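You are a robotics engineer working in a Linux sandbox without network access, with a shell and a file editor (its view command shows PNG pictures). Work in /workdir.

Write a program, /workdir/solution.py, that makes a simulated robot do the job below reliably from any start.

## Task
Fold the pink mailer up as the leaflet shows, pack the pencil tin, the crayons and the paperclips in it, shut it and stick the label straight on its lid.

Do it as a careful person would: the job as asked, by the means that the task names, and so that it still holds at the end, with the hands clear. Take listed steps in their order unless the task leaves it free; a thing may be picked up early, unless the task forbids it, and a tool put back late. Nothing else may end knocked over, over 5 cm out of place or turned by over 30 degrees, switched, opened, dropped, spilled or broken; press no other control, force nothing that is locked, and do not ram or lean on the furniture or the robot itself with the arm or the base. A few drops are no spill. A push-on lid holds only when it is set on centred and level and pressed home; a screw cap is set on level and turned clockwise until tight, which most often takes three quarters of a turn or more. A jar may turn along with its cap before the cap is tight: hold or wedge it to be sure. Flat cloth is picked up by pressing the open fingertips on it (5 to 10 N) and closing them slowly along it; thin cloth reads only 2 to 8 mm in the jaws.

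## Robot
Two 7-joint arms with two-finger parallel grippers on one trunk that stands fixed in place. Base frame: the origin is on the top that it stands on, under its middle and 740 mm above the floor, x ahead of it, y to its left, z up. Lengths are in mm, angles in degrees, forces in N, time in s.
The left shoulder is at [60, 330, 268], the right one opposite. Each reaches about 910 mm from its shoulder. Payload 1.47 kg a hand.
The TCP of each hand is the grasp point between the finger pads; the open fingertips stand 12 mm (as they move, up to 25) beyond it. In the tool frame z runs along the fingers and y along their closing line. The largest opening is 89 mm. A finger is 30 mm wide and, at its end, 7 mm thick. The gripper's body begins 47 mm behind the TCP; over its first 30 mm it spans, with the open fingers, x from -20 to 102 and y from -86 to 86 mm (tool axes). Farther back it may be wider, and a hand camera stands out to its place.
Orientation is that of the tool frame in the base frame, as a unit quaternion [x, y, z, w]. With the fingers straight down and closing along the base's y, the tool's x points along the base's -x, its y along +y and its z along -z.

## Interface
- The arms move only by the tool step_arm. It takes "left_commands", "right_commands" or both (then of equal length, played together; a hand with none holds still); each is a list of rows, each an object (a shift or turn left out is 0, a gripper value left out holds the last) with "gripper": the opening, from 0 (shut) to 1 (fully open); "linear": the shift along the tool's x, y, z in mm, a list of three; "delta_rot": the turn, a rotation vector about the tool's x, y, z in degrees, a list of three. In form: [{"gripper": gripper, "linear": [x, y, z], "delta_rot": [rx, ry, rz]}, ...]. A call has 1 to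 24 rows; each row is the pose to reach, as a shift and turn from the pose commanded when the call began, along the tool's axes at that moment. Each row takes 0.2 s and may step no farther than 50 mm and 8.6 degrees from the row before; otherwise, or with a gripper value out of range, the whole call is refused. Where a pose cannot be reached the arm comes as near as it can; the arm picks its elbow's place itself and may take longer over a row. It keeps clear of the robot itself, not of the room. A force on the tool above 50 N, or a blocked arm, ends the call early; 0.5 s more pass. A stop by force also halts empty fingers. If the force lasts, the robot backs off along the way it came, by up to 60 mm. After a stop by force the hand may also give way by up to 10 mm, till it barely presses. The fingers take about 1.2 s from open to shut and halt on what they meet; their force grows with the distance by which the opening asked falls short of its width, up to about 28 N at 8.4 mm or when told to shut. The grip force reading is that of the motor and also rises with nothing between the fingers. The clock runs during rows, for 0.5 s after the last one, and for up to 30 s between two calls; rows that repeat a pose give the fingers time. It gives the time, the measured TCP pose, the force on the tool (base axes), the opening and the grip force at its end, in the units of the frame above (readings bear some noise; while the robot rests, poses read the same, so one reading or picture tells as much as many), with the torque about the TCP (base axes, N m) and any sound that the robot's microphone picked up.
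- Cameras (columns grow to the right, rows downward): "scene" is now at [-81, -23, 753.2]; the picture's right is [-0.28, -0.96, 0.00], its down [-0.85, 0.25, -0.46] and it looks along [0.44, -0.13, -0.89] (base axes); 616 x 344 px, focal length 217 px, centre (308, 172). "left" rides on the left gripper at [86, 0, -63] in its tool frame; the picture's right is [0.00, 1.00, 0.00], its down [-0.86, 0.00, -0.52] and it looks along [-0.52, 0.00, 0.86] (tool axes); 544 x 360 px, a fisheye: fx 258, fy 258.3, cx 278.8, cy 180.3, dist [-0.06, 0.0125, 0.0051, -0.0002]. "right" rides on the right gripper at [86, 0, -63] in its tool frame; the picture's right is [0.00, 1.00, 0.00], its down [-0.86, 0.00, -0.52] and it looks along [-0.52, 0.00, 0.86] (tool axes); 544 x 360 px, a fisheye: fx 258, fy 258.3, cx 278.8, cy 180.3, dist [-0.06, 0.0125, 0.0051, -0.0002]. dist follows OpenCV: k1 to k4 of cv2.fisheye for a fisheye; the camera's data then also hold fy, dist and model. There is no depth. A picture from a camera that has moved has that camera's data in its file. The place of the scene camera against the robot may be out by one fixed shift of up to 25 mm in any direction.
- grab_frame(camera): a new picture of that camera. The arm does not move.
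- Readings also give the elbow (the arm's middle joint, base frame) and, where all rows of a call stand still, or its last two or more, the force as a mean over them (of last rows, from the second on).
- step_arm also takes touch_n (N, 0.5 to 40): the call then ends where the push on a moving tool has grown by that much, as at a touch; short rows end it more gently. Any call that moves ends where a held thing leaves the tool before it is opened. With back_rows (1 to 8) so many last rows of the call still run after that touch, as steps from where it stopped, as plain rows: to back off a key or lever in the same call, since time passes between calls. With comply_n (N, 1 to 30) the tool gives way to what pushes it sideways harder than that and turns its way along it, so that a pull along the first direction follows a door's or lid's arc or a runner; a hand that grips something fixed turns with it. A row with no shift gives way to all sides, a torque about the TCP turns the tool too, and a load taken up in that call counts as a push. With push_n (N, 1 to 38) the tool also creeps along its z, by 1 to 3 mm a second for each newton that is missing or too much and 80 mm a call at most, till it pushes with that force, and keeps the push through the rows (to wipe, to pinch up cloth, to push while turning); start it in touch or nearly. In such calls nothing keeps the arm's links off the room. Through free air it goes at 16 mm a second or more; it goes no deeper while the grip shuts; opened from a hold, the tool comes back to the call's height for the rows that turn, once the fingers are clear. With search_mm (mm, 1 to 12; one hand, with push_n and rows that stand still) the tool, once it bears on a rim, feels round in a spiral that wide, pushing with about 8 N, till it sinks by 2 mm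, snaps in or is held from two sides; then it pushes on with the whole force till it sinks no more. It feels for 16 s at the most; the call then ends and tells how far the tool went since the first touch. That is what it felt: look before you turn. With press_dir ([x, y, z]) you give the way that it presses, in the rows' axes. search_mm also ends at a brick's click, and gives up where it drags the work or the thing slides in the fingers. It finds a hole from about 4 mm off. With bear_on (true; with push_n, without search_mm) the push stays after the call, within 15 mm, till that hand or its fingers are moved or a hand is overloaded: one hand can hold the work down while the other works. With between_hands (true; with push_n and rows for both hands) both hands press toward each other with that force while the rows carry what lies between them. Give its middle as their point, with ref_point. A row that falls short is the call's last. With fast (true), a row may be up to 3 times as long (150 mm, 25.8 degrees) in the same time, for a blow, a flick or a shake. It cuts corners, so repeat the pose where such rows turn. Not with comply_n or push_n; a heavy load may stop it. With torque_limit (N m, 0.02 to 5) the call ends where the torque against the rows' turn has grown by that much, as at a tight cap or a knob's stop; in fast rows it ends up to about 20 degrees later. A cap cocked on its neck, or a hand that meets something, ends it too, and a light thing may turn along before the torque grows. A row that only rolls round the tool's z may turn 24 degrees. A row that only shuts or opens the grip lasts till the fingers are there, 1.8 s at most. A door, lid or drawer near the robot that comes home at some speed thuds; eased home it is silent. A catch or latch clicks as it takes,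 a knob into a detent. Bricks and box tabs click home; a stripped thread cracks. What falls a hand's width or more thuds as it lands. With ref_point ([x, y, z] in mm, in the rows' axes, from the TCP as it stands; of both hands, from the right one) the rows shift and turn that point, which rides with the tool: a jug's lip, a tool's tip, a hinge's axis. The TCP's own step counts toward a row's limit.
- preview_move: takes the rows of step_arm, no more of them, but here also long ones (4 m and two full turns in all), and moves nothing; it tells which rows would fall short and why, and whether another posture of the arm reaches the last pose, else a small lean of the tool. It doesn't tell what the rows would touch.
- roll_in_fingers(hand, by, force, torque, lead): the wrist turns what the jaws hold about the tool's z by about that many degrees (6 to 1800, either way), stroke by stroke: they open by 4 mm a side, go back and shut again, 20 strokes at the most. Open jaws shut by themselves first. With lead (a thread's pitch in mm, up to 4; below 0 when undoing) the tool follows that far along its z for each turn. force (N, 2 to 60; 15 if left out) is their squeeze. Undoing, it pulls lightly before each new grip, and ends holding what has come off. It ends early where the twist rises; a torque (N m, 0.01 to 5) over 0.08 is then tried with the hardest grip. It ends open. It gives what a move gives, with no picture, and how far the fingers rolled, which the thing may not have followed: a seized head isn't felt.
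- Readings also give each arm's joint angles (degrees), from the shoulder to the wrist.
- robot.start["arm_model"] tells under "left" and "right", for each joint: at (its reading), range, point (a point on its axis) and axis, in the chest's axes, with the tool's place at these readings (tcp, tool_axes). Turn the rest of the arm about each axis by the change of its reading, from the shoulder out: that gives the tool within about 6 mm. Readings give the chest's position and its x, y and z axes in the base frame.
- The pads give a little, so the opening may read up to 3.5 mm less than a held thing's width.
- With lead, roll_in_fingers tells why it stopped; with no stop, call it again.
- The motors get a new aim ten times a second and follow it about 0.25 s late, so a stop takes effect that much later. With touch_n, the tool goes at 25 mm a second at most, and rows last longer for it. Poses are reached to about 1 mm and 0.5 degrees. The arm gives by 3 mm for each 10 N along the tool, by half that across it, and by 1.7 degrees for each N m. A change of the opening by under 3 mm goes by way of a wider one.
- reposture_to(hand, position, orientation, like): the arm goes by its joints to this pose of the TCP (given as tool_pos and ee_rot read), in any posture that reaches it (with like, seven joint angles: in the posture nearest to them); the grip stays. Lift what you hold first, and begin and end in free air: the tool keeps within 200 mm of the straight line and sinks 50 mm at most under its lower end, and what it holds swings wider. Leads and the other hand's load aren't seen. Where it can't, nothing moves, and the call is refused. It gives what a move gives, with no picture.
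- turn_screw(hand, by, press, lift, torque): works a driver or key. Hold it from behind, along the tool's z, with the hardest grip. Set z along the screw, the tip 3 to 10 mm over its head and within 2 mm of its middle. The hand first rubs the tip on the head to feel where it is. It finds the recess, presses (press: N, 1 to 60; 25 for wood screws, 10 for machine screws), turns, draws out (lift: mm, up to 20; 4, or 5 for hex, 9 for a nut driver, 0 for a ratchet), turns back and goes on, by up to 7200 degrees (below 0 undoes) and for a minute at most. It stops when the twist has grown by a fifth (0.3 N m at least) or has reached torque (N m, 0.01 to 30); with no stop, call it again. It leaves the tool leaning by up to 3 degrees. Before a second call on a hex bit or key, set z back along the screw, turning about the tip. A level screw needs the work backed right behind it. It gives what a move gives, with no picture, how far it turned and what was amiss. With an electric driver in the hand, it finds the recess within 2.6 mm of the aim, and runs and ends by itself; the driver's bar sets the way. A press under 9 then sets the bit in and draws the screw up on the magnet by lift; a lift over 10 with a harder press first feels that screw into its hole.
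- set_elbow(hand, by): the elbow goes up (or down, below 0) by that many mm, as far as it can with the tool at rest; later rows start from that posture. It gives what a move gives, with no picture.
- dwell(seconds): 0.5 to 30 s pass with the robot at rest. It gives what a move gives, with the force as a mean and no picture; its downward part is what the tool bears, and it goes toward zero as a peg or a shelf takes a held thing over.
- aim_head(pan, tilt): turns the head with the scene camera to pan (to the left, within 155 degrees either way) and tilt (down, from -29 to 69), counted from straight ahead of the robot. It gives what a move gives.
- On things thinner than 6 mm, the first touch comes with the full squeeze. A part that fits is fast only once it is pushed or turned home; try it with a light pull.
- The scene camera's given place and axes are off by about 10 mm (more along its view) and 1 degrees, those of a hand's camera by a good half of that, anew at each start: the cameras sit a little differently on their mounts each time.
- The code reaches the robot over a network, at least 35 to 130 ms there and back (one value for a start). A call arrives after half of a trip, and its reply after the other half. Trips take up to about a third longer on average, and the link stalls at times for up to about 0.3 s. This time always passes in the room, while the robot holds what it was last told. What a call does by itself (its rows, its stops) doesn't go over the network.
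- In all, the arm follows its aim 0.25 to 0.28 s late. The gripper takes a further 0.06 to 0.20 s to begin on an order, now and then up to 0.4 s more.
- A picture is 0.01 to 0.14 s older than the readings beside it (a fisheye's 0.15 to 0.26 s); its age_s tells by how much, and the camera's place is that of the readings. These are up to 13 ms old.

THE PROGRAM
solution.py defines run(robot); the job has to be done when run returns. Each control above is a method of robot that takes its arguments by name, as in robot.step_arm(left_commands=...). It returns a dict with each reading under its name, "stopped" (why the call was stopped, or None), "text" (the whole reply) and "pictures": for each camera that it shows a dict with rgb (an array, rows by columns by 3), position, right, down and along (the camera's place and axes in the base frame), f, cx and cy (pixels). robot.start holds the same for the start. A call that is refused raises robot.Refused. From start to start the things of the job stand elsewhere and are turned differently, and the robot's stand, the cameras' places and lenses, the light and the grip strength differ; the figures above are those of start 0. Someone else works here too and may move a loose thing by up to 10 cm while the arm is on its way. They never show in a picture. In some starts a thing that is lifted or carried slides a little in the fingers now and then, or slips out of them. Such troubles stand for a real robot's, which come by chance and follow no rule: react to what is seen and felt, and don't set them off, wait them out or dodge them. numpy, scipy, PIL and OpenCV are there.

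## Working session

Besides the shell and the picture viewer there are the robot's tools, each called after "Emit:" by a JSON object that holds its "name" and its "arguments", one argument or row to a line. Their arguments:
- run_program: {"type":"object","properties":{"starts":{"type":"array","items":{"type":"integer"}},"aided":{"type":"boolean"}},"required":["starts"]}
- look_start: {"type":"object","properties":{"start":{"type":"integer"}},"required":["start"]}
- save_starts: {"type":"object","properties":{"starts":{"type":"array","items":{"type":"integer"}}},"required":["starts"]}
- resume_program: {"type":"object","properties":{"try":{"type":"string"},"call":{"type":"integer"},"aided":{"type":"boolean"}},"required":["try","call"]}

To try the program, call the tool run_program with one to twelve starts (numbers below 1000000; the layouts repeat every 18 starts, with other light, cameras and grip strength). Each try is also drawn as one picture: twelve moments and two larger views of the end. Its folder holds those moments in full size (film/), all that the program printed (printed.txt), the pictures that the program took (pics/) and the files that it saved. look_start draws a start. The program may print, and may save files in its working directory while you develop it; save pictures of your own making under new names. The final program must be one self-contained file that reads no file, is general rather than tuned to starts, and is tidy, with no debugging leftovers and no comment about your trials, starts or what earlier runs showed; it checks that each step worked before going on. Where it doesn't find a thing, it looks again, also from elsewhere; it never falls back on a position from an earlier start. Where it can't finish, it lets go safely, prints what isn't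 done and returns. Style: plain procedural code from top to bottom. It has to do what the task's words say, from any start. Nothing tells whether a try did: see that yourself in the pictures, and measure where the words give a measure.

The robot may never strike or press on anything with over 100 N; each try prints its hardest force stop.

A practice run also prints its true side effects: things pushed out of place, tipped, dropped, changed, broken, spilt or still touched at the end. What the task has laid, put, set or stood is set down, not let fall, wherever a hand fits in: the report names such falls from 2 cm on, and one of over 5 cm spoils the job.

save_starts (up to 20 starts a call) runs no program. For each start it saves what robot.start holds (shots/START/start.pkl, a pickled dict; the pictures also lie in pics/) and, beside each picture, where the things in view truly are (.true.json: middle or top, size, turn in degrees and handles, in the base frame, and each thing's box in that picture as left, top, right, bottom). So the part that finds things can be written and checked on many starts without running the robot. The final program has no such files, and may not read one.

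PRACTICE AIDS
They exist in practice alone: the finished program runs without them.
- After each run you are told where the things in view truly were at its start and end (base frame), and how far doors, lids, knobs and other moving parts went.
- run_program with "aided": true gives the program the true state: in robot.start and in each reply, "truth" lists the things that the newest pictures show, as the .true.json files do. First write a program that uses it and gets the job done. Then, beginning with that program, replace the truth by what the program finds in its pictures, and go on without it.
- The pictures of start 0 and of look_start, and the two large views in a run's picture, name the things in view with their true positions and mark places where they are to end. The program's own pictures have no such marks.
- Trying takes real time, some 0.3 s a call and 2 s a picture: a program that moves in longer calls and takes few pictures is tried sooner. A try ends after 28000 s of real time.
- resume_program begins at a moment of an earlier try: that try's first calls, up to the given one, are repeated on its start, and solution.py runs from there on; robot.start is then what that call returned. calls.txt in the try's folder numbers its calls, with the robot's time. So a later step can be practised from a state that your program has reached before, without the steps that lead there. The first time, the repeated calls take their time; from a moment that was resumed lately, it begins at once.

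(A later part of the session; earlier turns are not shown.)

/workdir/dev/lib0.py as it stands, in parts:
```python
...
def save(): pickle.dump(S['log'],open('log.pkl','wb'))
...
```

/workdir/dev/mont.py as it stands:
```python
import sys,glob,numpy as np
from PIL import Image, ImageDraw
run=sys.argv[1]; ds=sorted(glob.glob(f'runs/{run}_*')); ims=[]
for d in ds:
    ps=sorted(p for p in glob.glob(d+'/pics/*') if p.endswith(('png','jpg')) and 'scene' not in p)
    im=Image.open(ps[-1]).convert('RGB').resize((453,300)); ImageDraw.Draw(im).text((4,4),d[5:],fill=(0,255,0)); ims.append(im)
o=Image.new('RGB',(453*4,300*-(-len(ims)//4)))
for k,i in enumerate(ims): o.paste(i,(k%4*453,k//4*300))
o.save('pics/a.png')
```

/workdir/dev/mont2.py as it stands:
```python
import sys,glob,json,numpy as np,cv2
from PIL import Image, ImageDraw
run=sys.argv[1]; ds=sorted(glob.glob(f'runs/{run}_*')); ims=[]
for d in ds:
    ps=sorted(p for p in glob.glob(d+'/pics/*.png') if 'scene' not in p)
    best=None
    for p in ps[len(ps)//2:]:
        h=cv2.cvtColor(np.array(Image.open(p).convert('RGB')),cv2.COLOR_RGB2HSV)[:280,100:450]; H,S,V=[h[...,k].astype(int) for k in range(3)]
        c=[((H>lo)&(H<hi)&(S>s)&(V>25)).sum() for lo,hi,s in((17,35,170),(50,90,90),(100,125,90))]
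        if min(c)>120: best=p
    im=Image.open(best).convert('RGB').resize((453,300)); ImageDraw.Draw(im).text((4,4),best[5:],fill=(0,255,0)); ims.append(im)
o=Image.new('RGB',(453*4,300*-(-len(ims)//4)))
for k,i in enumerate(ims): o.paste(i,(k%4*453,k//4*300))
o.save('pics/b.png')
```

Emit:
{"name": "run_program", "arguments": {
  "starts": [237,238,239,240,241,242,5021,60417,311208,774093]
}}

```text
start 237: the program ran to its end; ended at 961 s after 530 calls; force stops 0; side effects: none; picture: runs/095_start237/film.png
truly, at the start (base frame, mm): pink mailer middle [314.0, 82.0, 2.0], turned 85.0 degrees; pencil tin middle [-3.0, -163.0, 8.0], turned -160.0 degrees; pink mailer inside top [310.0, 83.0, 3.0], turned 85.0 degrees; crayons middle [171.0, -269.0, 9.0], turned -67.0 degrees; paperclips middle [343.0, -298.0, 8.0], turned -35.0 degrees; label middle [97.0, 487.0, 75.0], turned 99.0 degrees; pink mailer left inner wall middle [293.0, -144.0, 2.0], turned to 0.0 degrees (shut 90.0, open 0.0); pink mailer front wall middle [415.0, 73.0, 2.0], turned to 0.0 degrees (shut 90.0, open 0.0); pink mailer left front ear middle [401.0, -60.0, 2.0], turned to -0.0 degrees (shut 90.0, open 0.0); pink mailer left wall top middle [296.0, -104.0, 2.0], turned to 0.0 degrees (shut 90.0, open 0.0); pink mailer right front ear middle [426.0, 206.0, 2.0], turned to -0.0 degrees (shut 90.0, open 0.0); pink mailer right outer wall middle [327.0, 228.0, 2.0], turned to -0.0 degrees (shut 90.0, open 0.0); pink mailer left outer wall middle [300.0, -63.0, 2.0], turned to 0.0 degrees (shut 90.0, open 0.0); pink mailer right wall top middle [331.0, 268.0, 2.0], turned to 0.0 degrees (shut 90.0, open 0.0); pink mailer back wall middle [213.0, 92.0, 2.0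], turned to -0.0 degrees (shut 90.0, open 0.0); pink mailer right back ear middle [226.0, 225.0, 2.0], turned to 0.0 degrees (shut 90.0, open 0.0)
truly, at the end (base frame, mm): label middle [355.0, 60.0, 76.0], turned 93.0 degrees; pink mailer right wall top middle [350.0, 155.0, 77.0], turned to 81.9 degrees (shut 90.0, open 0.0); pink mailer right outer wall middle [349.0, 158.0, 39.0], turned to 89.7 degrees (shut 90.0, open 0.0); pink mailer right inner wall middle [350.0, 151.0, 41.0], turned to 97.5 degrees (shut 90.0, open 0.0); pink mailer right lid wing middle [349.0, 141.0, 46.0], turned to 100.8 degrees (shut 90.0, open 0.0); pink mailer left wall top middle [364.0, -55.0, 77.0], turned to 82.3 degrees (shut 90.0, open 0.0); pink mailer lid middle [357.0, 50.0, 74.0], turned to 91.1 degrees (shut 90.0, open 0.0); pink mailer left outer wall middle [364.0, -58.0, 39.0], turned to 89.7 degrees (shut 90.0, open 0.0); pink mailer front wall middle [421.0, 54.0, 39.0], turned to 89.2 degrees (shut 90.0, open 0.0); pink mailer tuck flap middle [418.0, 54.0, 38.0], turned to 88.6 degrees (shut 90.0, open 0.0); pink mailer left inner wall middle [364.0, -51.0, 40.0], turned to 97.1 degrees (shut 90.0, open 0.0)
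truly, parts that move: pink mailer left inner wall turns from 90 (shut) to 0 (open) degrees: 0 at the start, 0 to 108.6 on the way, 97.1 at the end; pink mailer front wall turns from 90 (shut) to 0 (open) degrees: 0 at the start, 0 to 138.3 on the way, 89.2 at the end; pink mailer left front ear turns from 90 (shut) to 0 (open) degrees: -0 at the start, -5.2 to 148.2 on the way, 89.6 at the end; pink mailer left wall top turns from 90 (shut) to 0 (open) degrees: 0 at the start, 0 to 99.5 on the way, 82.3 at the end; pink mailer right front ear turns from 90 (shut) to 0 (open) degrees: -0 at the start, -5.2 to 150.1 on the way, 89.6 at the end; pink mailer right outer wall turns from 90 (shut) to 0 (open) degrees: -0 at the start, -0.1 to 92.1 on the way, 89.7 at the end; pink mailer left outer wall turns from 90 (shut) to 0 (open) degrees: 0 at the start, -0.2 to 90.4 on the way, 89.7 at the end; pink mailer right wall top turns from 90 (shut) to 0 (open) degrees: 0 at the start, 0 to 99.4 on the way, 81.9 at the end
The mailer is folded, packed, shut and labelled.

start 238: the program ran to its end; ended at 1020 s after 570 calls; force stops 0; side effects: none; picture: runs/095_start238/film.png
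truly, at the start (base frame, mm): pink mailer middle [289.0, 190.0, 2.0], turned 61.0 degrees; pencil tin middle [89.0, -86.0, 8.0], turned 82.0 degrees; pink mailer inside top [285.0, 192.0, 3.0], turned 61.0 degrees; crayons middle [286.0, -124.0, 9.0], turned 153.0 degrees; paperclips middle [244.0, -292.0, 8.0], turned -160.0 degrees; label middle [146.0, 538.0, 75.0], turned 68.0 degrees; pink mailer right outer wall middle [358.0, 318.0, 2.0], turned to -0.0 degrees (shut 90.0, open 0.0); pink mailer right wall top middle [378.0, 354.0, 2.0], turned to 0.0 degrees (shut 90.0, open 0.0); pink mailer right front ear middle [441.0, 260.0, 2.0], turned to -0.0 degrees (shut 90.0, open 0.0); pink mailer right inner wall middle [397.0, 389.0, 2.0], turned to 0.0 degrees (shut 90.0, open 0.0); pink mailer right back ear middle [265.0, 355.0, 2.0], turned to 0.0 degrees (shut 90.0, open 0.0); pink mailer left front ear middle [312.0, 24.0, 2.0], turned to -0.0 degrees (shut 90.0, open 0.0); pink mailer front wall middle [377.0, 141.0, 2.0], turned to 0.0 degrees (shut 90.0, open 0.0); pink mailer back wall middle [199.0, 239.0, 2.0], turned to -0.0 degrees (shut 90.0, open 0.0); pink mailer right lid wing middle [171.0, 397.0, 2.0], turned to 0.0 degrees (shut 90.0, open 0.0); pink mailer left outer wall middle [219.0, 62.0, 2.0], turned to -0.0 degrees (shut 90.0, open 0.0)
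truly, at the end (base frame, mm): label middle [358.0, 60.0, 76.0], turned 93.0 degrees; pink mailer right wall top middle [352.0, 157.0, 77.0], turned to 86.4 degrees (shut 90.0, open 0.0); pink mailer right outer wall middle [352.0, 160.0, 39.0], turned to 89.7 degrees (shut 90.0, open 0.0); pink mailer right inner wall middle [353.0, 153.0, 40.0], turned to 93.1 degrees (shut 90.0, open 0.0); pink mailer right lid wing middle [352.0, 144.0, 46.0], turned to 99.3 degrees (shut 90.0, open 0.0); pink mailer left wall top middle [368.0, -53.0, 77.0], turned to 84.5 degrees (shut 90.0, open 0.0); pink mailer lid middle [360.0, 52.0, 74.0], turned to 91.1 degrees (shut 90.0, open 0.0); pink mailer front wall middle [425.0, 57.0, 39.0], turned to 89.2 degrees (shut 90.0, open 0.0); pink mailer tuck flap middle [421.0, 57.0, 38.0], turned to 88.6 degrees (shut 90.0, open 0.0); pink mailer left outer wall middle [368.0, -56.0, 39.0], turned to 89.7 degrees (shut 90.0, open 0.0); pink mailer left inner wall middle [368.0, -49.0, 40.0], turned to 94.9 degrees (shut 90.0, open 0.0); pink mailer back wall middle [297.0, 48.0, 39.0], turned to 91.0 degrees (shut 90.0, open 0.0)
truly, parts that move: pink mailer right outer wall turns from 90 (shut) to 0 (open) degrees: -0 at the start, -0.1 to 90.4 on the way, 89.7 at the end; pink mailer right wall top turns from 90 (shut) to 0 (open) degrees: 0 at the start, 0 to 89.1 on the way, 86.4 at the end; pink mailer right front ear turns from 90 (shut) to 0 (open) degrees: -0 at the start, -5.3 to 151.2 on the way, 89.6 at the end; pink mailer right inner wall turns from 90 (shut) to 0 (open) degrees: 0 at the start, 0 to 134.6 on the way, 93.1 at the end; pink mailer right back ear turns from 90 (shut) to 0 (open) degrees: 0 at the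 start, -72.8 to 152.9 on the way, 89.6 at the end; pink mailer left front ear turns from 90 (shut) to 0 (open) degrees: -0 at the start, -5.3 to 147.7 on the way, 89.6 at the end; pink mailer front wall turns from 90 (shut) to 0 (open) degrees: 0 at the start, 0 to 138.3 on the way, 89.2 at the end; pink mailer back wall turns from 90 (shut) to 0 (open) degrees: -0 at the start, -0 to 160.5 on the way, 91 at the end
The mailer is folded, packed, shut and labelled.

start 239: the program ran to its end; ended at 962 s after 530 calls; force stops 0; side effects: none; picture: runs/095_start239/film.png
truly, at the start (base frame, mm): pink mailer middle [254.0, -134.0, 2.0], turned 70.0 degrees; pencil tin middle [139.0, -573.0, 8.0], turned 62.0 degrees; pink mailer inside top [251.0, -133.0, 3.0], turned 70.0 degrees; crayons middle [323.0, -484.0, 9.0], turned 84.0 degrees; paperclips middle [324.0, -381.0, 8.0], turned 1.0 degrees; label middle [282.0, 275.0, 75.0], turned 103.0 degrees; pink mailer right front ear middle [394.0, -42.0, 2.0], turned to -0.0 degrees (shut 90.0, open 0.0); pink mailer front wall middle [350.0, -168.0, 2.0], turned to 0.0 degrees (shut 90.0, open 0.0); pink mailer right outer wall middle [304.0, 3.0, 2.0], turned to -0.0 degrees (shut 90.0, open 0.0); pink mailer right wall top middle [318.0, 42.0, 2.0], turned to 0.0 degrees (shut 90.0, open 0.0); pink mailer right inner wall middle [332.0, 80.0, 2.0], turned to 0.0 degrees (shut 90.0, open 0.0); pink mailer right back ear middle [206.0, 26.0, 2.0], turned to 0.0 degrees (shut 90.0, open 0.0); pink mailer left front ear middle [303.0, -294.0, 2.0], turned to -0.0 degrees (shut 90.0, open 0.0); pink mailer back wall middle [159.0, -99.0, 2.0], turned to -0.0 degrees (shut 90.0,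 open 0.0); pink mailer left outer wall middle [205.0, -271.0, 2.0], turned to -0.0 degrees (shut 90.0, open 0.0); label feeder middle [250.0, 268.0, 38.0], turned 103.0 degrees
truly, at the end (base frame, mm): label middle [356.0, -37.0, 76.0], turned 86.0 degrees; pink mailer left wall top middle [350.0, -156.0, 77.0], turned to 87.8 degrees (shut 90.0, open 0.0); label feeder middle [250.0, 268.0, 38.0], turned 103.0 degrees; pink mailer left outer wall middle [350.0, -159.0, 39.0], turned to 89.6 degrees (shut 90.0, open 0.0); pink mailer left inner wall middle [350.0, -152.0, 40.0], turned to 91.6 degrees (shut 90.0, open 0.0); pink mailer left lid wing middle [350.0, -142.0, 46.0], turned to 100.4 degrees (shut 90.0, open 0.0); pink mailer right wall top middle [364.0, 54.0, 77.0], turned to 87.7 degrees (shut 90.0, open 0.0); pink mailer lid middle [357.0, -51.0, 74.0], turned to 91.1 degrees (shut 90.0, open 0.0); pink mailer right outer wall middle [364.0, 58.0, 39.0], turned to 89.6 degrees (shut 90.0, open 0.0); pink mailer front wall middle [421.0, -55.0, 39.0], turned to 89.2 degrees (shut 90.0, open 0.0); pink mailer tuck flap middle [418.0, -55.0, 38.0], turned to 88.6 degrees (shut 90.0, open 0.0); pink mailer right inner wall middle [364.0, 50.0, 40.0], turned to 91.8 degrees (shut 90.0, open 0.0)
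truly, parts that move: pink mailer right front ear turns from 90 (shut) to 0 (open) degrees: -0 at the start, -5.8 to 147.1 on the way, 89.6 at the end; pink mailer front wall turns from 90 (shut) to 0 (open) degrees: 0 at the start, 0 to 138.7 on the way, 89.2 at the end; pink mailer right outer wall turns from 90 (shut) to 0 (open) degrees: -0 at the start, -0.1 to 90.3 on the way, 89.6 at the end; pink mailer right wall top turns from 90 (shut) to 0 (open) degrees: 0 at the start, 0 to 88.1 on the way, 87.7 at the end; pink mailer right inner wall turns from 90 (shut) to 0 (open) degrees: 0 at the start, 0 to 109.7 on the way, 91.8 at the end; pink mailer right back ear turns from 90 (shut) to 0 (open) degrees: 0 at the start, -72.5 to 162.5 on the way, 89.6 at the end; pink mailer left front ear turns from 90 (shut) to 0 (open) degrees: -0 at the start, -5.8 to 148.8 on the way, 89.6 at the end; pink mailer back wall turns from 90 (shut) to 0 (open) degrees: -0 at the start, -0 to 160.4 on the way, 91 at the end
The mailer is folded, packed, shut and labelled.

start 240: the program ran to its end; ended at 984 s after 538 calls; force stops 0; side effects: none; picture: runs/095_start240/film.png
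truly, at the start (base frame, mm): pink mailer middle [263.0, 188.0, 2.0], turned 101.0 degrees; pencil tin middle [33.0, -186.0, 8.0], turned 92.0 degrees; pink mailer inside top [259.0, 188.0, 3.0], turned 101.0 degrees; crayons middle [182.0, -149.0, 9.0], turned 87.0 degrees; paperclips middle [282.0, -192.0, 8.0], turned 26.0 degrees; label middle [106.0, 563.0, 75.0], turned 121.0 degrees; pink mailer left front ear middle [387.0, 77.0, 2.0], turned to -0.0 degrees (shut 90.0, open 0.0); pink mailer right front ear middle [335.0, 339.0, 2.0], turned to -0.0 degrees (shut 90.0, open 0.0); pink mailer right inner wall middle [218.0, 411.0, 2.0], turned to 0.0 degrees (shut 90.0, open 0.0); pink mailer left wall top middle [300.0, 5.0, 2.0], turned to 0.0 degrees (shut 90.0, open 0.0); pink mailer left inner wall middle [307.0, -34.0, 2.0], turned to 0.0 degrees (shut 90.0, open 0.0); pink mailer right wall top middle [226.0, 372.0, 2.0], turned to 0.0 degrees (shut 90.0, open 0.0); pink mailer left outer wall middle [292.0, 45.0, 2.0], turned to -0.0 degrees (shut 90.0, open 0.0); pink mailer front wall middle [362.0, 208.0, 2.0], turned to 0.0 degrees (shut 90.0, open 0.0); pink mailer right outer wall middle [234.0, 331.0, 2.0], turned to -0.0 degrees (shut 90.0, open 0.0); label feeder middle [77.0, 546.0, 38.0], turned 121.0 degrees
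truly, at the end (base frame, mm): label middle [358.0, 59.0, 76.0], turned 95.0 degrees; pink mailer right wall top middle [350.0, 154.0, 77.0], turned to 81.8 degrees (shut 90.0, open 0.0); pink mailer right outer wall middle [350.0, 157.0, 39.0], turned to 89.7 degrees (shut 90.0, open 0.0); pink mailer right inner wall middle [351.0, 150.0, 41.0], turned to 97.5 degrees (shut 90.0, open 0.0); pink mailer right lid wing middle [351.0, 141.0, 46.0], turned to 100.2 degrees (shut 90.0, open 0.0); pink mailer left wall top middle [368.0, -55.0, 77.0], turned to 80.2 degrees (shut 90.0, open 0.0); pink mailer lid middle [359.0, 49.0, 74.0], turned to 91.1 degrees (shut 90.0, open 0.0); pink mailer left outer wall middle [369.0, -59.0, 39.0], turned to 89.7 degrees (shut 90.0, open 0.0); pink mailer front wall middle [424.0, 55.0, 39.0], turned to 89.2 degrees (shut 90.0, open 0.0); pink mailer tuck flap middle [421.0, 55.0, 38.0], turned to 88.6 degrees (shut 90.0, open 0.0); pink mailer left inner wall middle [368.0, -52.0, 41.0], turned to 99.1 degrees (shut 90.0, open 0.0)
truly, parts that move: pink mailer left front ear turns from 90 (shut) to 0 (open) degrees: -0 at the start, -6.3 to 149.6 on the way, 89.6 at the end; pink mailer right front ear turns from 90 (shut) to 0 (open) degrees: -0 at the start, -6.3 to 149.7 on the way, 89.6 at the end; pink mailer right inner wall turns from 90 (shut) to 0 (open) degrees: 0 at the start, 0 to 108.1 on the way, 97.5 at the end; pink mailer left wall top turns from 90 (shut) to 0 (open) degrees: 0 at the start, 0 to 80.3 on the way, 80.2 at the end; pink mailer left inner wall turns from 90 (shut) to 0 (open) degrees: 0 at the start, 0 to 109.5 on the way, 99.1 at the end; pink mailer right wall top turns from 90 (shut) to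 0 (open) degrees: 0 at the start, 0 to 99.3 on the way, 81.8 at the end; pink mailer left outer wall turns from 90 (shut) to 0 (open) degrees: -0 at the start, -0.2 to 90.3 on the way, 89.7 at the end; pink mailer front wall turns from 90 (shut) to 0 (open) degrees: 0 at the start, 0 to 139 on the way, 89.2 at the end
The mailer is folded, packed, shut and labelled.

start 241: the program ran to its end; ended at 971 s after 544 calls; force stops 0; side effects: none; picture: runs/095_start241/film.png
truly, at the start (base frame, mm): pink mailer middle [249.0, 146.0, 2.0], turned 114.0 degrees; pencil tin middle [62.0, -194.0, 8.0], turned -100.0 degrees; pink mailer inside top [245.0, 144.0, 3.0], turned 114.0 degrees; crayons middle [336.0, -204.0, 9.0], turned -23.0 degrees; paperclips middle [225.0, -166.0, 8.0], turned 109.0 degrees; label middle [155.0, 480.0, 75.0], turned 77.0 degrees; pink mailer right front ear middle [286.0, 309.0, 2.0], turned to -0.0 degrees (shut 90.0, open 0.0); pink mailer front wall middle [341.0, 187.0, 2.0], turned to 0.0 degrees (shut 90.0, open 0.0); pink mailer left inner wall middle [341.0, -61.0, 2.0], turned to 0.0 degrees (shut 90.0, open 0.0); pink mailer left wall top middle [325.0, -25.0, 2.0], turned to 0.0 degrees (shut 90.0, open 0.0); pink mailer left outer wall middle [308.0, 13.0, 2.0], turned to -0.0 degrees (shut 90.0, open 0.0); pink mailer left front ear middle [395.0, 65.0, 2.0], turned to -0.0 degrees (shut 90.0, open 0.0); pink mailer right outer wall middle [189.0, 279.0, 2.0], turned to -0.0 degrees (shut 90.0, open 0.0); pink mailer right wall top middle [172.0, 317.0, 2.0], turned to 0.0 degrees (shut 90.0, open 0.0); pink mailer left back ear middle [212.0, -17.0, 2.0], turned to 0.0 degrees (shut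 90.0, open 0.0); pink mailer right inner wall middle [156.0, 353.0, 2.0], turned to 0.0 degrees (shut 90.0, open 0.0)
truly, at the end (base frame, mm): label middle [358.0, 61.0, 76.0], turned 93.0 degrees; pink mailer right wall top middle [352.0, 154.0, 77.0], turned to 86.5 degrees (shut 90.0, open 0.0); pink mailer right outer wall middle [352.0, 157.0, 39.0], turned to 89.6 degrees (shut 90.0, open 0.0); pink mailer right inner wall middle [352.0, 150.0, 40.0], turned to 92.9 degrees (shut 90.0, open 0.0); pink mailer right lid wing middle [352.0, 141.0, 46.0], turned to 99.7 degrees (shut 90.0, open 0.0); pink mailer left wall top middle [367.0, -56.0, 77.0], turned to 87.6 degrees (shut 90.0, open 0.0); pink mailer lid middle [359.0, 49.0, 74.0], turned to 91.1 degrees (shut 90.0, open 0.0); label feeder middle [123.0, 487.0, 38.0], turned 77.0 degrees; pink mailer left outer wall middle [367.0, -59.0, 39.0], turned to 89.6 degrees (shut 90.0, open 0.0); pink mailer front wall middle [424.0, 54.0, 39.0], turned to 89.2 degrees (shut 90.0, open 0.0); pink mailer tuck flap middle [421.0, 53.0, 38.0], turned to 88.6 degrees (shut 90.0, open 0.0); pink mailer left inner wall middle [366.0, -52.0, 40.0], turned to 91.8 degrees (shut 90.0, open 0.0); pink mailer left lid wing middle [365.0, -43.0, 46.0], turned to 98.7 degrees (shut 90.0, open 0.0)
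truly, parts that move: pink mailer right front ear turns from 90 (shut) to 0 (open) degrees: -0 at the start, -5.4 to 149.8 on the way, 89.6 at the end; pink mailer front wall turns from 90 (shut) to 0 (open) degrees: 0 at the start, 0 to 138.4 on the way, 89.2 at the end; pink mailer left inner wall turns from 90 (shut) to 0 (open) degrees: 0 at the start, 0 to 108.8 on the way, 91.8 at the end; pink mailer left wall top turns from 90 (shut) to 0 (open) degrees: 0 at the start, 0 to 87.9 on the way, 87.6 at the end; pink mailer left outer wall turns from 90 (shut) to 0 (open) degrees: -0 at the start, -0.1 to 90.4 on the way, 89.6 at the end; pink mailer left front ear turns from 90 (shut) to 0 (open) degrees: -0 at the start, -5.4 to 146.2 on the way, 89.6 at the end; pink mailer right outer wall turns from 90 (shut) to 0 (open) degrees: -0 at the start, -0.2 to 90.4 on the way, 89.6 at the end; pink mailer right wall top turns from 90 (shut) to 0 (open) degrees: 0 at the start, 0 to 89.6 on the way, 86.5 at the end
The mailer is folded, packed, shut and labelled.

start 242: the program ran to its end; ended at 1020 s after 547 calls; force stops 0; side effects: none; picture: runs/095_start242/film.png
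truly, at the start (base frame, mm): pink mailer middle [240.0, -167.0, 2.0], turned 98.0 degrees; pencil tin middle [-11.0, -448.0, 8.0], turned 106.0 degrees; pink mailer inside top [236.0, -167.0, 3.0], turned 98.0 degrees; crayons middle [152.0, -464.0, 9.0], turned 21.0 degrees; paperclips middle [228.0, -592.0, 8.0], turned -58.0 degrees; label middle [-1.0, 157.0, 75.0], turned 86.0 degrees; pink mailer right front ear middle [322.0, -21.0, 2.0], turned to -0.0 degrees (shut 90.0, open 0.0); pink mailer front wall middle [341.0, -153.0, 2.0], turned to 0.0 degrees (shut 90.0, open 0.0); pink mailer right outer wall middle [221.0, -22.0, 2.0], turned to -0.0 degrees (shut 90.0, open 0.0); pink mailer right wall top middle [215.0, 18.0, 2.0], turned to 0.0 degrees (shut 90.0, open 0.0); pink mailer right inner wall middle [210.0, 58.0, 2.0], turned to 0.0 degrees (shut 90.0, open 0.0); pink mailer left front ear middle [358.0, -286.0, 2.0], turned to -0.0 degrees (shut 90.0, open 0.0); pink mailer right back ear middle [123.0, -47.0, 2.0], turned to 0.0 degrees (shut 90.0, open 0.0); pink mailer back wall middle [140.0, -180.0, 2.0], turned to -0.0 degrees (shut 90.0, open 0.0); pink mailer left outer wall middle [260.0, -311.0, 2.0], turned to -0.0 degrees (shut 90.0, open 0.0); pink mailer left wall top middle [265.0, -352.0, 2.0], turned to 0.0 degrees (shut 90.0, open 0.0)
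truly, at the end (base frame, mm): label middle [310.0, -36.0, 76.0], turned 85.0 degrees; pink mailer left wall top middle [301.0, -154.0, 77.0], turned to 88.9 degrees (shut 90.0, open 0.0); pink mailer left outer wall middle [301.0, -157.0, 39.0], turned to 89.6 degrees (shut 90.0, open 0.0); pink mailer left inner wall middle [301.0, -150.0, 40.0], turned to 90.6 degrees (shut 90.0, open 0.0); pink mailer left lid wing middle [301.0, -141.0, 46.0], turned to 99.8 degrees (shut 90.0, open 0.0); pink mailer right wall top middle [319.0, 56.0, 77.0], turned to 81.8 degrees (shut 90.0, open 0.0); pink mailer lid middle [310.0, -49.0, 74.0], turned to 91.1 degrees (shut 90.0, open 0.0); pink mailer front wall middle [374.0, -55.0, 39.0], turned to 89.2 degrees (shut 90.0, open 0.0); pink mailer right outer wall middle [319.0, 59.0, 39.0], turned to 89.7 degrees (shut 90.0, open 0.0); pink mailer right inner wall middle [319.0, 52.0, 41.0], turned to 97.6 degrees (shut 90.0, open 0.0)
truly, parts that move: pink mailer right front ear turns from 90 (shut) to 0 (open) degrees: -0 at the start, -6.2 to 147.4 on the way, 89.6 at the end; pink mailer front wall turns from 90 (shut) to 0 (open) degrees: 0 at the start, 0 to 138.9 on the way, 89.2 at the end; pink mailer right outer wall turns from 90 (shut) to 0 (open) degrees: -0 at the start, -0.2 to 90.4 on the way, 89.7 at the end; pink mailer right wall top turns from 90 (shut) to 0 (open) degrees: 0 at the start, 0 to 99 on the way, 81.8 at the end; pink mailer right inner wall turns from 90 (shut) to 0 (open) degrees: 0 at the start, 0 to 109.3 on the way, 97.6 at the end; pink mailer left front ear turns from 90 (shut) to 0 (open) degrees: -0 at the start, -6.2 to 148.7 on the way, 89.6 at the end; pink mailer right back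 ear turns from 90 (shut) to 0 (open) degrees: 0 at the start, -74.1 to 162.3 on the way, 89.6 at the end; pink mailer back wall turns from 90 (shut) to 0 (open) degrees: -0 at the start, -0.6 to 161 on the way, 91 at the end
The mailer is folded, packed, shut and labelled.

start 5021: the program ran to its end; ended at 911 s after 507 calls; force stops 0; side effects: none; picture: runs/095_start5021/film.png
truly, at the start (base frame, mm): pink mailer middle [282.0, 176.0, 2.0], turned 97.0 degrees; pencil tin middle [300.0, -136.0, 8.0], turned -1.0 degrees; pink mailer inside top [278.0, 175.0, 3.0], turned 97.0 degrees; crayons middle [2.0, -213.0, 9.0], turned 77.0 degrees; paperclips middle [222.0, -236.0, 8.0], turned -174.0 degrees; label middle [163.0, 598.0, 75.0], turned 79.0 degrees; pink mailer right front ear middle [366.0, 321.0, 2.0], turned to -0.0 degrees (shut 90.0, open 0.0); pink mailer left front ear middle [397.0, 55.0, 2.0], turned to -0.0 degrees (shut 90.0, open 0.0); pink mailer right inner wall middle [255.0, 401.0, 2.0], turned to 0.0 degrees (shut 90.0, open 0.0); pink mailer right wall top middle [260.0, 361.0, 2.0], turned to 0.0 degrees (shut 90.0, open 0.0); pink mailer right outer wall middle [265.0, 321.0, 2.0], turned to -0.0 degrees (shut 90.0, open 0.0); pink mailer left wall top middle [304.0, -10.0, 2.0], turned to 0.0 degrees (shut 90.0, open 0.0); pink mailer left inner wall middle [309.0, -50.0, 2.0], turned to 0.0 degrees (shut 90.0, open 0.0); pink mailer left outer wall middle [299.0, 31.0, 2.0], turned to -0.0 degrees (shut 90.0, open 0.0); pink mailer front wall middle [383.0, 188.0, 2.0], turned to 0.0 degrees (shut 90.0, open 0.0); pink mailer right back ear middle [167.0, 297.0, 2.0], turned to 0.0 degrees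 (shut 90.0, open 0.0)
truly, at the end (base frame, mm): label middle [357.0, 59.0, 76.0], turned 94.0 degrees; pink mailer right wall top middle [350.0, 152.0, 77.0], turned to 81.8 degrees (shut 90.0, open 0.0); pink mailer right outer wall middle [350.0, 155.0, 39.0], turned to 89.7 degrees (shut 90.0, open 0.0); pink mailer right inner wall middle [350.0, 148.0, 41.0], turned to 97.6 degrees (shut 90.0, open 0.0); pink mailer right lid wing middle [350.0, 139.0, 46.0], turned to 98.2 degrees (shut 90.0, open 0.0); pink mailer left wall top middle [366.0, -58.0, 77.0], turned to 89.9 degrees (shut 90.0, open 0.0); pink mailer lid middle [358.0, 47.0, 74.0], turned to 91.1 degrees (shut 90.0, open 0.0); pink mailer left outer wall middle [367.0, -61.0, 39.0], turned to 89.6 degrees (shut 90.0, open 0.0); pink mailer left inner wall middle [366.0, -54.0, 40.0], turned to 89.5 degrees (shut 90.0, open 0.0); pink mailer front wall middle [423.0, 52.0, 39.0], turned to 89.2 degrees (shut 90.0, open 0.0); pink mailer left lid wing middle [364.0, -45.0, 46.0], turned to 99.4 degrees (shut 90.0, open 0.0); pink mailer tuck flap middle [419.0, 52.0, 38.0], turned to 88.6 degrees (shut 90.0, open 0.0)
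truly, parts that move: pink mailer right front ear turns from 90 (shut) to 0 (open) degrees: -0 at the start, -5.6 to 150.6 on the way, 89.6 at the end; pink mailer left front ear turns from 90 (shut) to 0 (open) degrees: -0 at the start, -5.6 to 149.5 on the way, 89.6 at the end; pink mailer right inner wall turns from 90 (shut) to 0 (open) degrees: 0 at the start, 0 to 99.4 on the way, 97.6 at the end; pink mailer right wall top turns from 90 (shut) to 0 (open) degrees: 0 at the start, 0 to 99.3 on the way, 81.8 at the end; pink mailer right outer wall turns from 90 (shut) to 0 (open) degrees: -0 at the start, -0.1 to 90.3 on the way, 89.7 at the end; pink mailer left wall top turns from 90 (shut) to 0 (open) degrees: 0 at the start, 0 to 90.6 on the way, 89.9 at the end; pink mailer left inner wall turns from 90 (shut) to 0 (open) degrees: 0 at the start, 0 to 110.9 on the way, 89.5 at the end; pink mailer left outer wall turns from 90 (shut) to 0 (open) degrees: -0 at the start, -0.2 to 90.4 on the way, 89.6 at the end
The mailer is folded, packed, shut and labelled.

start 60417: the program ran to its end; ended at 931 s after 525 calls; force stops 0; side effects: none; picture: runs/095_start60417/film.png
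truly, at the start (base frame, mm): pink mailer middle [282.0, 83.0, 2.0], turned 78.0 degrees; pencil tin middle [202.0, -346.0, 8.0], turned 119.0 degrees; pink mailer inside top [278.0, 84.0, 3.0], turned 78.0 degrees; crayons middle [340.0, -223.0, 9.0], turned -81.0 degrees; paperclips middle [69.0, -139.0, 8.0], turned -79.0 degrees; label middle [287.0, 498.0, 75.0], turned 128.0 degrees; pink mailer right front ear middle [408.0, 193.0, 2.0], turned to -0.0 degrees (shut 90.0, open 0.0); pink mailer front wall middle [380.0, 62.0, 2.0], turned to 0.0 degrees (shut 90.0, open 0.0); pink mailer right outer wall middle [312.0, 226.0, 2.0], turned to -0.0 degrees (shut 90.0, open 0.0); pink mailer left front ear middle [351.0, -69.0, 2.0], turned to -0.0 degrees (shut 90.0, open 0.0); pink mailer right wall top middle [321.0, 266.0, 2.0], turned to 0.0 degrees (shut 90.0, open 0.0); pink mailer right inner wall middle [330.0, 305.0, 2.0], turned to 0.0 degrees (shut 90.0, open 0.0); pink mailer left wall top middle [242.0, -99.0, 2.0], turned to 0.0 degrees (shut 90.0, open 0.0); pink mailer left inner wall middle [233.0, -139.0, 2.0], turned to 0.0 degrees (shut 90.0, open 0.0); pink mailer left outer wall middle [251.0, -59.0, 2.0], turned to -0.0 degrees (shut 90.0, open 0.0); pink mailer right back ear middle [212.0, 235.0, 2.0], turned to 0.0 degrees (shut 90.0, open 0.0)
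truly, at the end (base frame, mm): label middle [358.0, 65.0, 76.0], turned 94.0 degrees; pink mailer right wall top middle [350.0, 155.0, 77.0], turned to 85.5 degrees (shut 90.0, open 0.0); label feeder middle [261.0, 477.0, 38.0], turned 128.0 degrees; pink mailer right outer wall middle [350.0, 159.0, 39.0], turned to 89.7 degrees (shut 90.0, open 0.0); pink mailer right inner wall middle [350.0, 151.0, 40.0], turned to 93.9 degrees (shut 90.0, open 0.0); pink mailer right lid wing middle [350.0, 142.0, 46.0], turned to 100.4 degrees (shut 90.0, open 0.0); pink mailer left wall top middle [364.0, -55.0, 77.0], turned to 82.4 degrees (shut 90.0, open 0.0); pink mailer lid middle [357.0, 50.0, 74.0], turned to 91.1 degrees (shut 90.0, open 0.0); pink mailer left outer wall middle [364.0, -58.0, 39.0], turned to 89.7 degrees (shut 90.0, open 0.0); pink mailer front wall middle [422.0, 55.0, 39.0], turned to 89.2 degrees (shut 90.0, open 0.0); pink mailer tuck flap middle [418.0, 54.0, 38.0], turned to 88.6 degrees (shut 90.0, open 0.0); pink mailer left inner wall middle [364.0, -51.0, 40.0], turned to 97.0 degrees (shut 90.0, open 0.0)
truly, parts that move: pink mailer right front ear turns from 90 (shut) to 0 (open) degrees: -0 at the start, -5.9 to 150.4 on the way, 89.6 at the end; pink mailer front wall turns from 90 (shut) to 0 (open) degrees: 0 at the start, 0 to 138.7 on the way, 89.2 at the end; pink mailer right outer wall turns from 90 (shut) to 0 (open) degrees: -0 at the start, -0.1 to 90.4 on the way, 89.7 at the end; pink mailer left front ear turns from 90 (shut) to 0 (open) degrees: -0 at the start, -5.9 to 149 on the way, 89.6 at the end; pink mailer right wall top turns from 90 (shut) to 0 (open) degrees: 0 at the start, 0 to 88.5 on the way, 85.5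 at the end; pink mailer right inner wall turns from 90 (shut) to 0 (open) degrees: 0 at the start, 0 to 136.9 on the way, 93.9 at the end; pink mailer left wall top turns from 90 (shut) to 0 (open) degrees: 0 at the start, 0 to 82.4 on the way, 82.4 at the end; pink mailer left inner wall turns from 90 (shut) to 0 (open) degrees: 0 at the start, 0 to 99.3 on the way, 97 at the end
The mailer is folded, packed, shut and labelled.

start 311208: the program ran to its end; ended at 952 s after 522 calls; force stops 0; side effects: none; picture: runs/095_start311208/film.png
truly, at the start (base frame, mm): pink mailer middle [263.0, 188.0, 2.0], turned 101.0 degrees; pencil tin middle [33.0, -186.0, 8.0], turned 92.0 degrees; pink mailer inside top [259.0, 188.0, 3.0], turned 101.0 degrees; crayons middle [182.0, -149.0, 9.0], turned 87.0 degrees; paperclips middle [282.0, -192.0, 8.0], turned 26.0 degrees; label middle [106.0, 563.0, 75.0], turned 121.0 degrees; pink mailer left front ear middle [387.0, 77.0, 2.0], turned to -0.0 degrees (shut 90.0, open 0.0); pink mailer right front ear middle [335.0, 339.0, 2.0], turned to -0.0 degrees (shut 90.0, open 0.0); pink mailer left inner wall middle [307.0, -34.0, 2.0], turned to 0.0 degrees (shut 90.0, open 0.0); pink mailer left wall top middle [300.0, 5.0, 2.0], turned to 0.0 degrees (shut 90.0, open 0.0); pink mailer left outer wall middle [292.0, 45.0, 2.0], turned to -0.0 degrees (shut 90.0, open 0.0); pink mailer right wall top middle [226.0, 372.0, 2.0], turned to 0.0 degrees (shut 90.0, open 0.0); pink mailer right inner wall middle [218.0, 411.0, 2.0], turned to 0.0 degrees (shut 90.0, open 0.0); pink mailer right outer wall middle [234.0, 332.0, 2.0], turned to -0.0 degrees (shut 90.0, open 0.0); pink mailer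 front wall middle [362.0, 208.0, 2.0], turned to 0.0 degrees (shut 90.0, open 0.0); pink mailer left back ear middle [191.0, 37.0, 2.0], turned to 0.0 degrees (shut 90.0, open 0.0)
truly, at the end (base frame, mm): label middle [356.0, 62.0, 76.0], turned 93.0 degrees; pink mailer right wall top middle [349.0, 156.0, 77.0], turned to 84.0 degrees (shut 90.0, open 0.0); pink mailer right outer wall middle [349.0, 159.0, 39.0], turned to 89.7 degrees (shut 90.0, open 0.0); pink mailer right inner wall middle [349.0, 152.0, 40.0], turned to 95.4 degrees (shut 90.0, open 0.0); pink mailer right lid wing middle [349.0, 143.0, 46.0], turned to 99.8 degrees (shut 90.0, open 0.0); pink mailer left wall top middle [364.0, -54.0, 77.0], turned to 82.3 degrees (shut 90.0, open 0.0); pink mailer lid middle [356.0, 51.0, 74.0], turned to 91.1 degrees (shut 90.0, open 0.0); pink mailer left outer wall middle [364.0, -57.0, 39.0], turned to 89.7 degrees (shut 90.0, open 0.0); pink mailer front wall middle [421.0, 55.0, 39.0], turned to 89.2 degrees (shut 90.0, open 0.0); pink mailer tuck flap middle [418.0, 55.0, 38.0], turned to 88.6 degrees (shut 90.0, open 0.0); pink mailer left inner wall middle [363.0, -50.0, 40.0], turned to 97.1 degrees (shut 90.0, open 0.0)
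truly, parts that move: pink mailer left front ear turns from 90 (shut) to 0 (open) degrees: -0 at the start, -5.9 to 147.5 on the way, 89.6 at the end; pink mailer right front ear turns from 90 (shut) to 0 (open) degrees: -0 at the start, -5.9 to 149.3 on the way, 89.6 at the end; pink mailer left inner wall turns from 90 (shut) to 0 (open) degrees: 0 at the start, 0 to 109.4 on the way, 97.1 at the end; pink mailer left wall top turns from 90 (shut) to 0 (open) degrees: 0 at the start, 0 to 99.3 on the way, 82.3 at the end; pink mailer left outer wall turns from 90 (shut) to 0 (open) degrees: -0 at the start, -0.1 to 90.4 on the way, 89.7 at the end; pink mailer right wall top turns from 90 (shut) to 0 (open) degrees: 0 at the start, 0 to 87.2 on the way, 84 at the end; pink mailer right inner wall turns from 90 (shut) to 0 (open) degrees: 0 at the start, 0 to 138.3 on the way, 95.4 at the end; pink mailer right outer wall turns from 90 (shut) to 0 (open) degrees: -0 at the start, -0.1 to 90.4 on the way, 89.7 at the end
The mailer is folded, packed, shut and labelled.

start 774093: the program ran to its end; ended at 960 s after 522 calls; force stops 0; side effects: none; picture: runs/095_start774093/film.png
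truly, at the start (base frame, mm): pink mailer middle [314.0, 82.0, 2.0], turned 85.0 degrees; pencil tin middle [-3.0, -163.0, 8.0], turned -160.0 degrees; pink mailer inside top [310.0, 83.0, 3.0], turned 85.0 degrees; crayons middle [171.0, -269.0, 9.0], turned -66.0 degrees; paperclips middle [343.0, -298.0, 8.0], turned -35.0 degrees; pink mailer right front ear middle [426.0, 206.0, 2.0], turned to -0.0 degrees (shut 90.0, open 0.0); pink mailer front wall middle [415.0, 73.0, 2.0], turned to 0.0 degrees (shut 90.0, open 0.0); pink mailer right outer wall middle [327.0, 228.0, 2.0], turned to -0.0 degrees (shut 90.0, open 0.0); pink mailer right wall top middle [331.0, 268.0, 2.0], turned to 0.0 degrees (shut 90.0, open 0.0); pink mailer right inner wall middle [335.0, 308.0, 2.0], turned to 0.0 degrees (shut 90.0, open 0.0); pink mailer left front ear middle [401.0, -60.0, 2.0], turned to -0.0 degrees (shut 90.0, open 0.0); pink mailer left wall top middle [297.0, -104.0, 2.0], turned to 0.0 degrees (shut 90.0, open 0.0); pink mailer left inner wall middle [293.0, -144.0, 2.0], turned to 0.0 degrees (shut 90.0, open 0.0); pink mailer left outer wall middle [300.0, -63.0, 2.0], turned to 0.0 degrees (shut 90.0, open 0.0); pink mailer right back ear middle [226.0, 225.0, 2.0], turned to 0.0 degrees (shut 90.0, open 0.0); pink mailer back wall middle [213.0, 92.0, 2.0], turned to -0.0 degrees (shut 90.0, open 0.0)
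truly, at the end (base frame, mm): label middle [357.0, 65.0, 76.0], turned 94.0 degrees; pink mailer right wall top middle [349.0, 157.0, 77.0], turned to 86.2 degrees (shut 90.0, open 0.0); pink mailer right outer wall middle [349.0, 160.0, 39.0], turned to 89.7 degrees (shut 90.0, open 0.0); pink mailer right inner wall middle [350.0, 153.0, 40.0], turned to 93.2 degrees (shut 90.0, open 0.0); pink mailer right lid wing middle [349.0, 144.0, 46.0], turned to 100.3 degrees (shut 90.0, open 0.0); pink mailer left wall top middle [365.0, -53.0, 77.0], turned to 88.2 degrees (shut 90.0, open 0.0); pink mailer lid middle [357.0, 52.0, 74.0], turned to 91.1 degrees (shut 90.0, open 0.0); pink mailer front wall middle [421.0, 57.0, 39.0], turned to 89.2 degrees (shut 90.0, open 0.0); pink mailer tuck flap middle [418.0, 57.0, 38.0], turned to 88.6 degrees (shut 90.0, open 0.0); pink mailer left outer wall middle [365.0, -56.0, 39.0], turned to 89.6 degrees (shut 90.0, open 0.0); pink mailer left inner wall middle [365.0, -49.0, 40.0], turned to 91.2 degrees (shut 90.0, open 0.0); pink mailer left lid wing middle [363.0, -40.0, 46.0], turned to 99.2 degrees (shut 90.0, open 0.0); pink mailer back wall middle [294.0, 47.0, 39.0], turned to 91.0 degrees (shut 90.0, open 0.0)
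truly, parts that move: pink mailer right front ear turns from 90 (shut) to 0 (open) degrees: -0 at the start, -6 to 150.1 on the way, 89.6 at the end; pink mailer front wall turns from 90 (shut) to 0 (open) degrees: 0 at the start, 0 to 138.8 on the way, 89.2 at the end; pink mailer right outer wall turns from 90 (shut) to 0 (open) degrees: -0 at the start, -0.1 to 90.4 on the way, 89.7 at the end; pink mailer right wall top turns from 90 (shut) to 0 (open) degrees: 0 at the start, 0 to 88.9 on the way, 86.2 at the end; pink mailer right inner wall turns from 90 (shut) to 0 (open) degrees: 0 at the start, 0 to 134.5 on the way, 93.2 at the end; pink mailer left front ear turns from 90 (shut) to 0 (open) degrees: -0 at the start, -6 to 146.3 on the way, 89.6 at the end; pink mailer left wall top turns from 90 (shut) to 0 (open) degrees: 0 at the start, 0 to 99.4 on the way, 88.2 at the end; pink mailer left inner wall turns from 90 (shut) to 0 (open) degrees: 0 at the start, 0 to 108.7 on the way, 91.2 at the end
The mailer is folded, packed, shut and labelled.
```

```bash
cd /workdir && python dev/mont.py 095 && python dev/mont2.py 095; cat runs/095_*/printed.txt | sort | uniq -c; cmp solution.py dev/sol_094.py && echo same; grep -ihE "left the|slip|thud" runs/09[45]_*/calls.txt | cut -c1-200 | head; head -3 runs/095_start242/calls.txt | cut -c1-200
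python - <<'E'
import glob
from PIL import Image, ImageDraw
ims=[]
for d in ('094_start232','095_start242','095_start239'):
    ps=sorted(p for p in glob.glob(f'/workdir/runs/{d}/pics/*.png') if 'scene' not in p)
    for p in (ps[-1],ps[-3]):
        im=Image.open(p).convert('RGB').crop((100,0,430,240)).resize((594,432),Image.LANCZOS); ImageDraw.Draw(im).text((4,4),p[14:],fill=(0,255,0)); ims.append(im)
o=Image.new('RGB',(594*3,432*2))
for k,i in enumerate(ims): o.paste(i,(k//2*594,k%2*432))
o.save('/workdir/pics/c.png')
E
```

```text
     10 The mailer is folded, packed, shut and labelled.
same
1 1.4 s aim_head
2 3.5 s step_arm
3 6.4 s reposture_to
```

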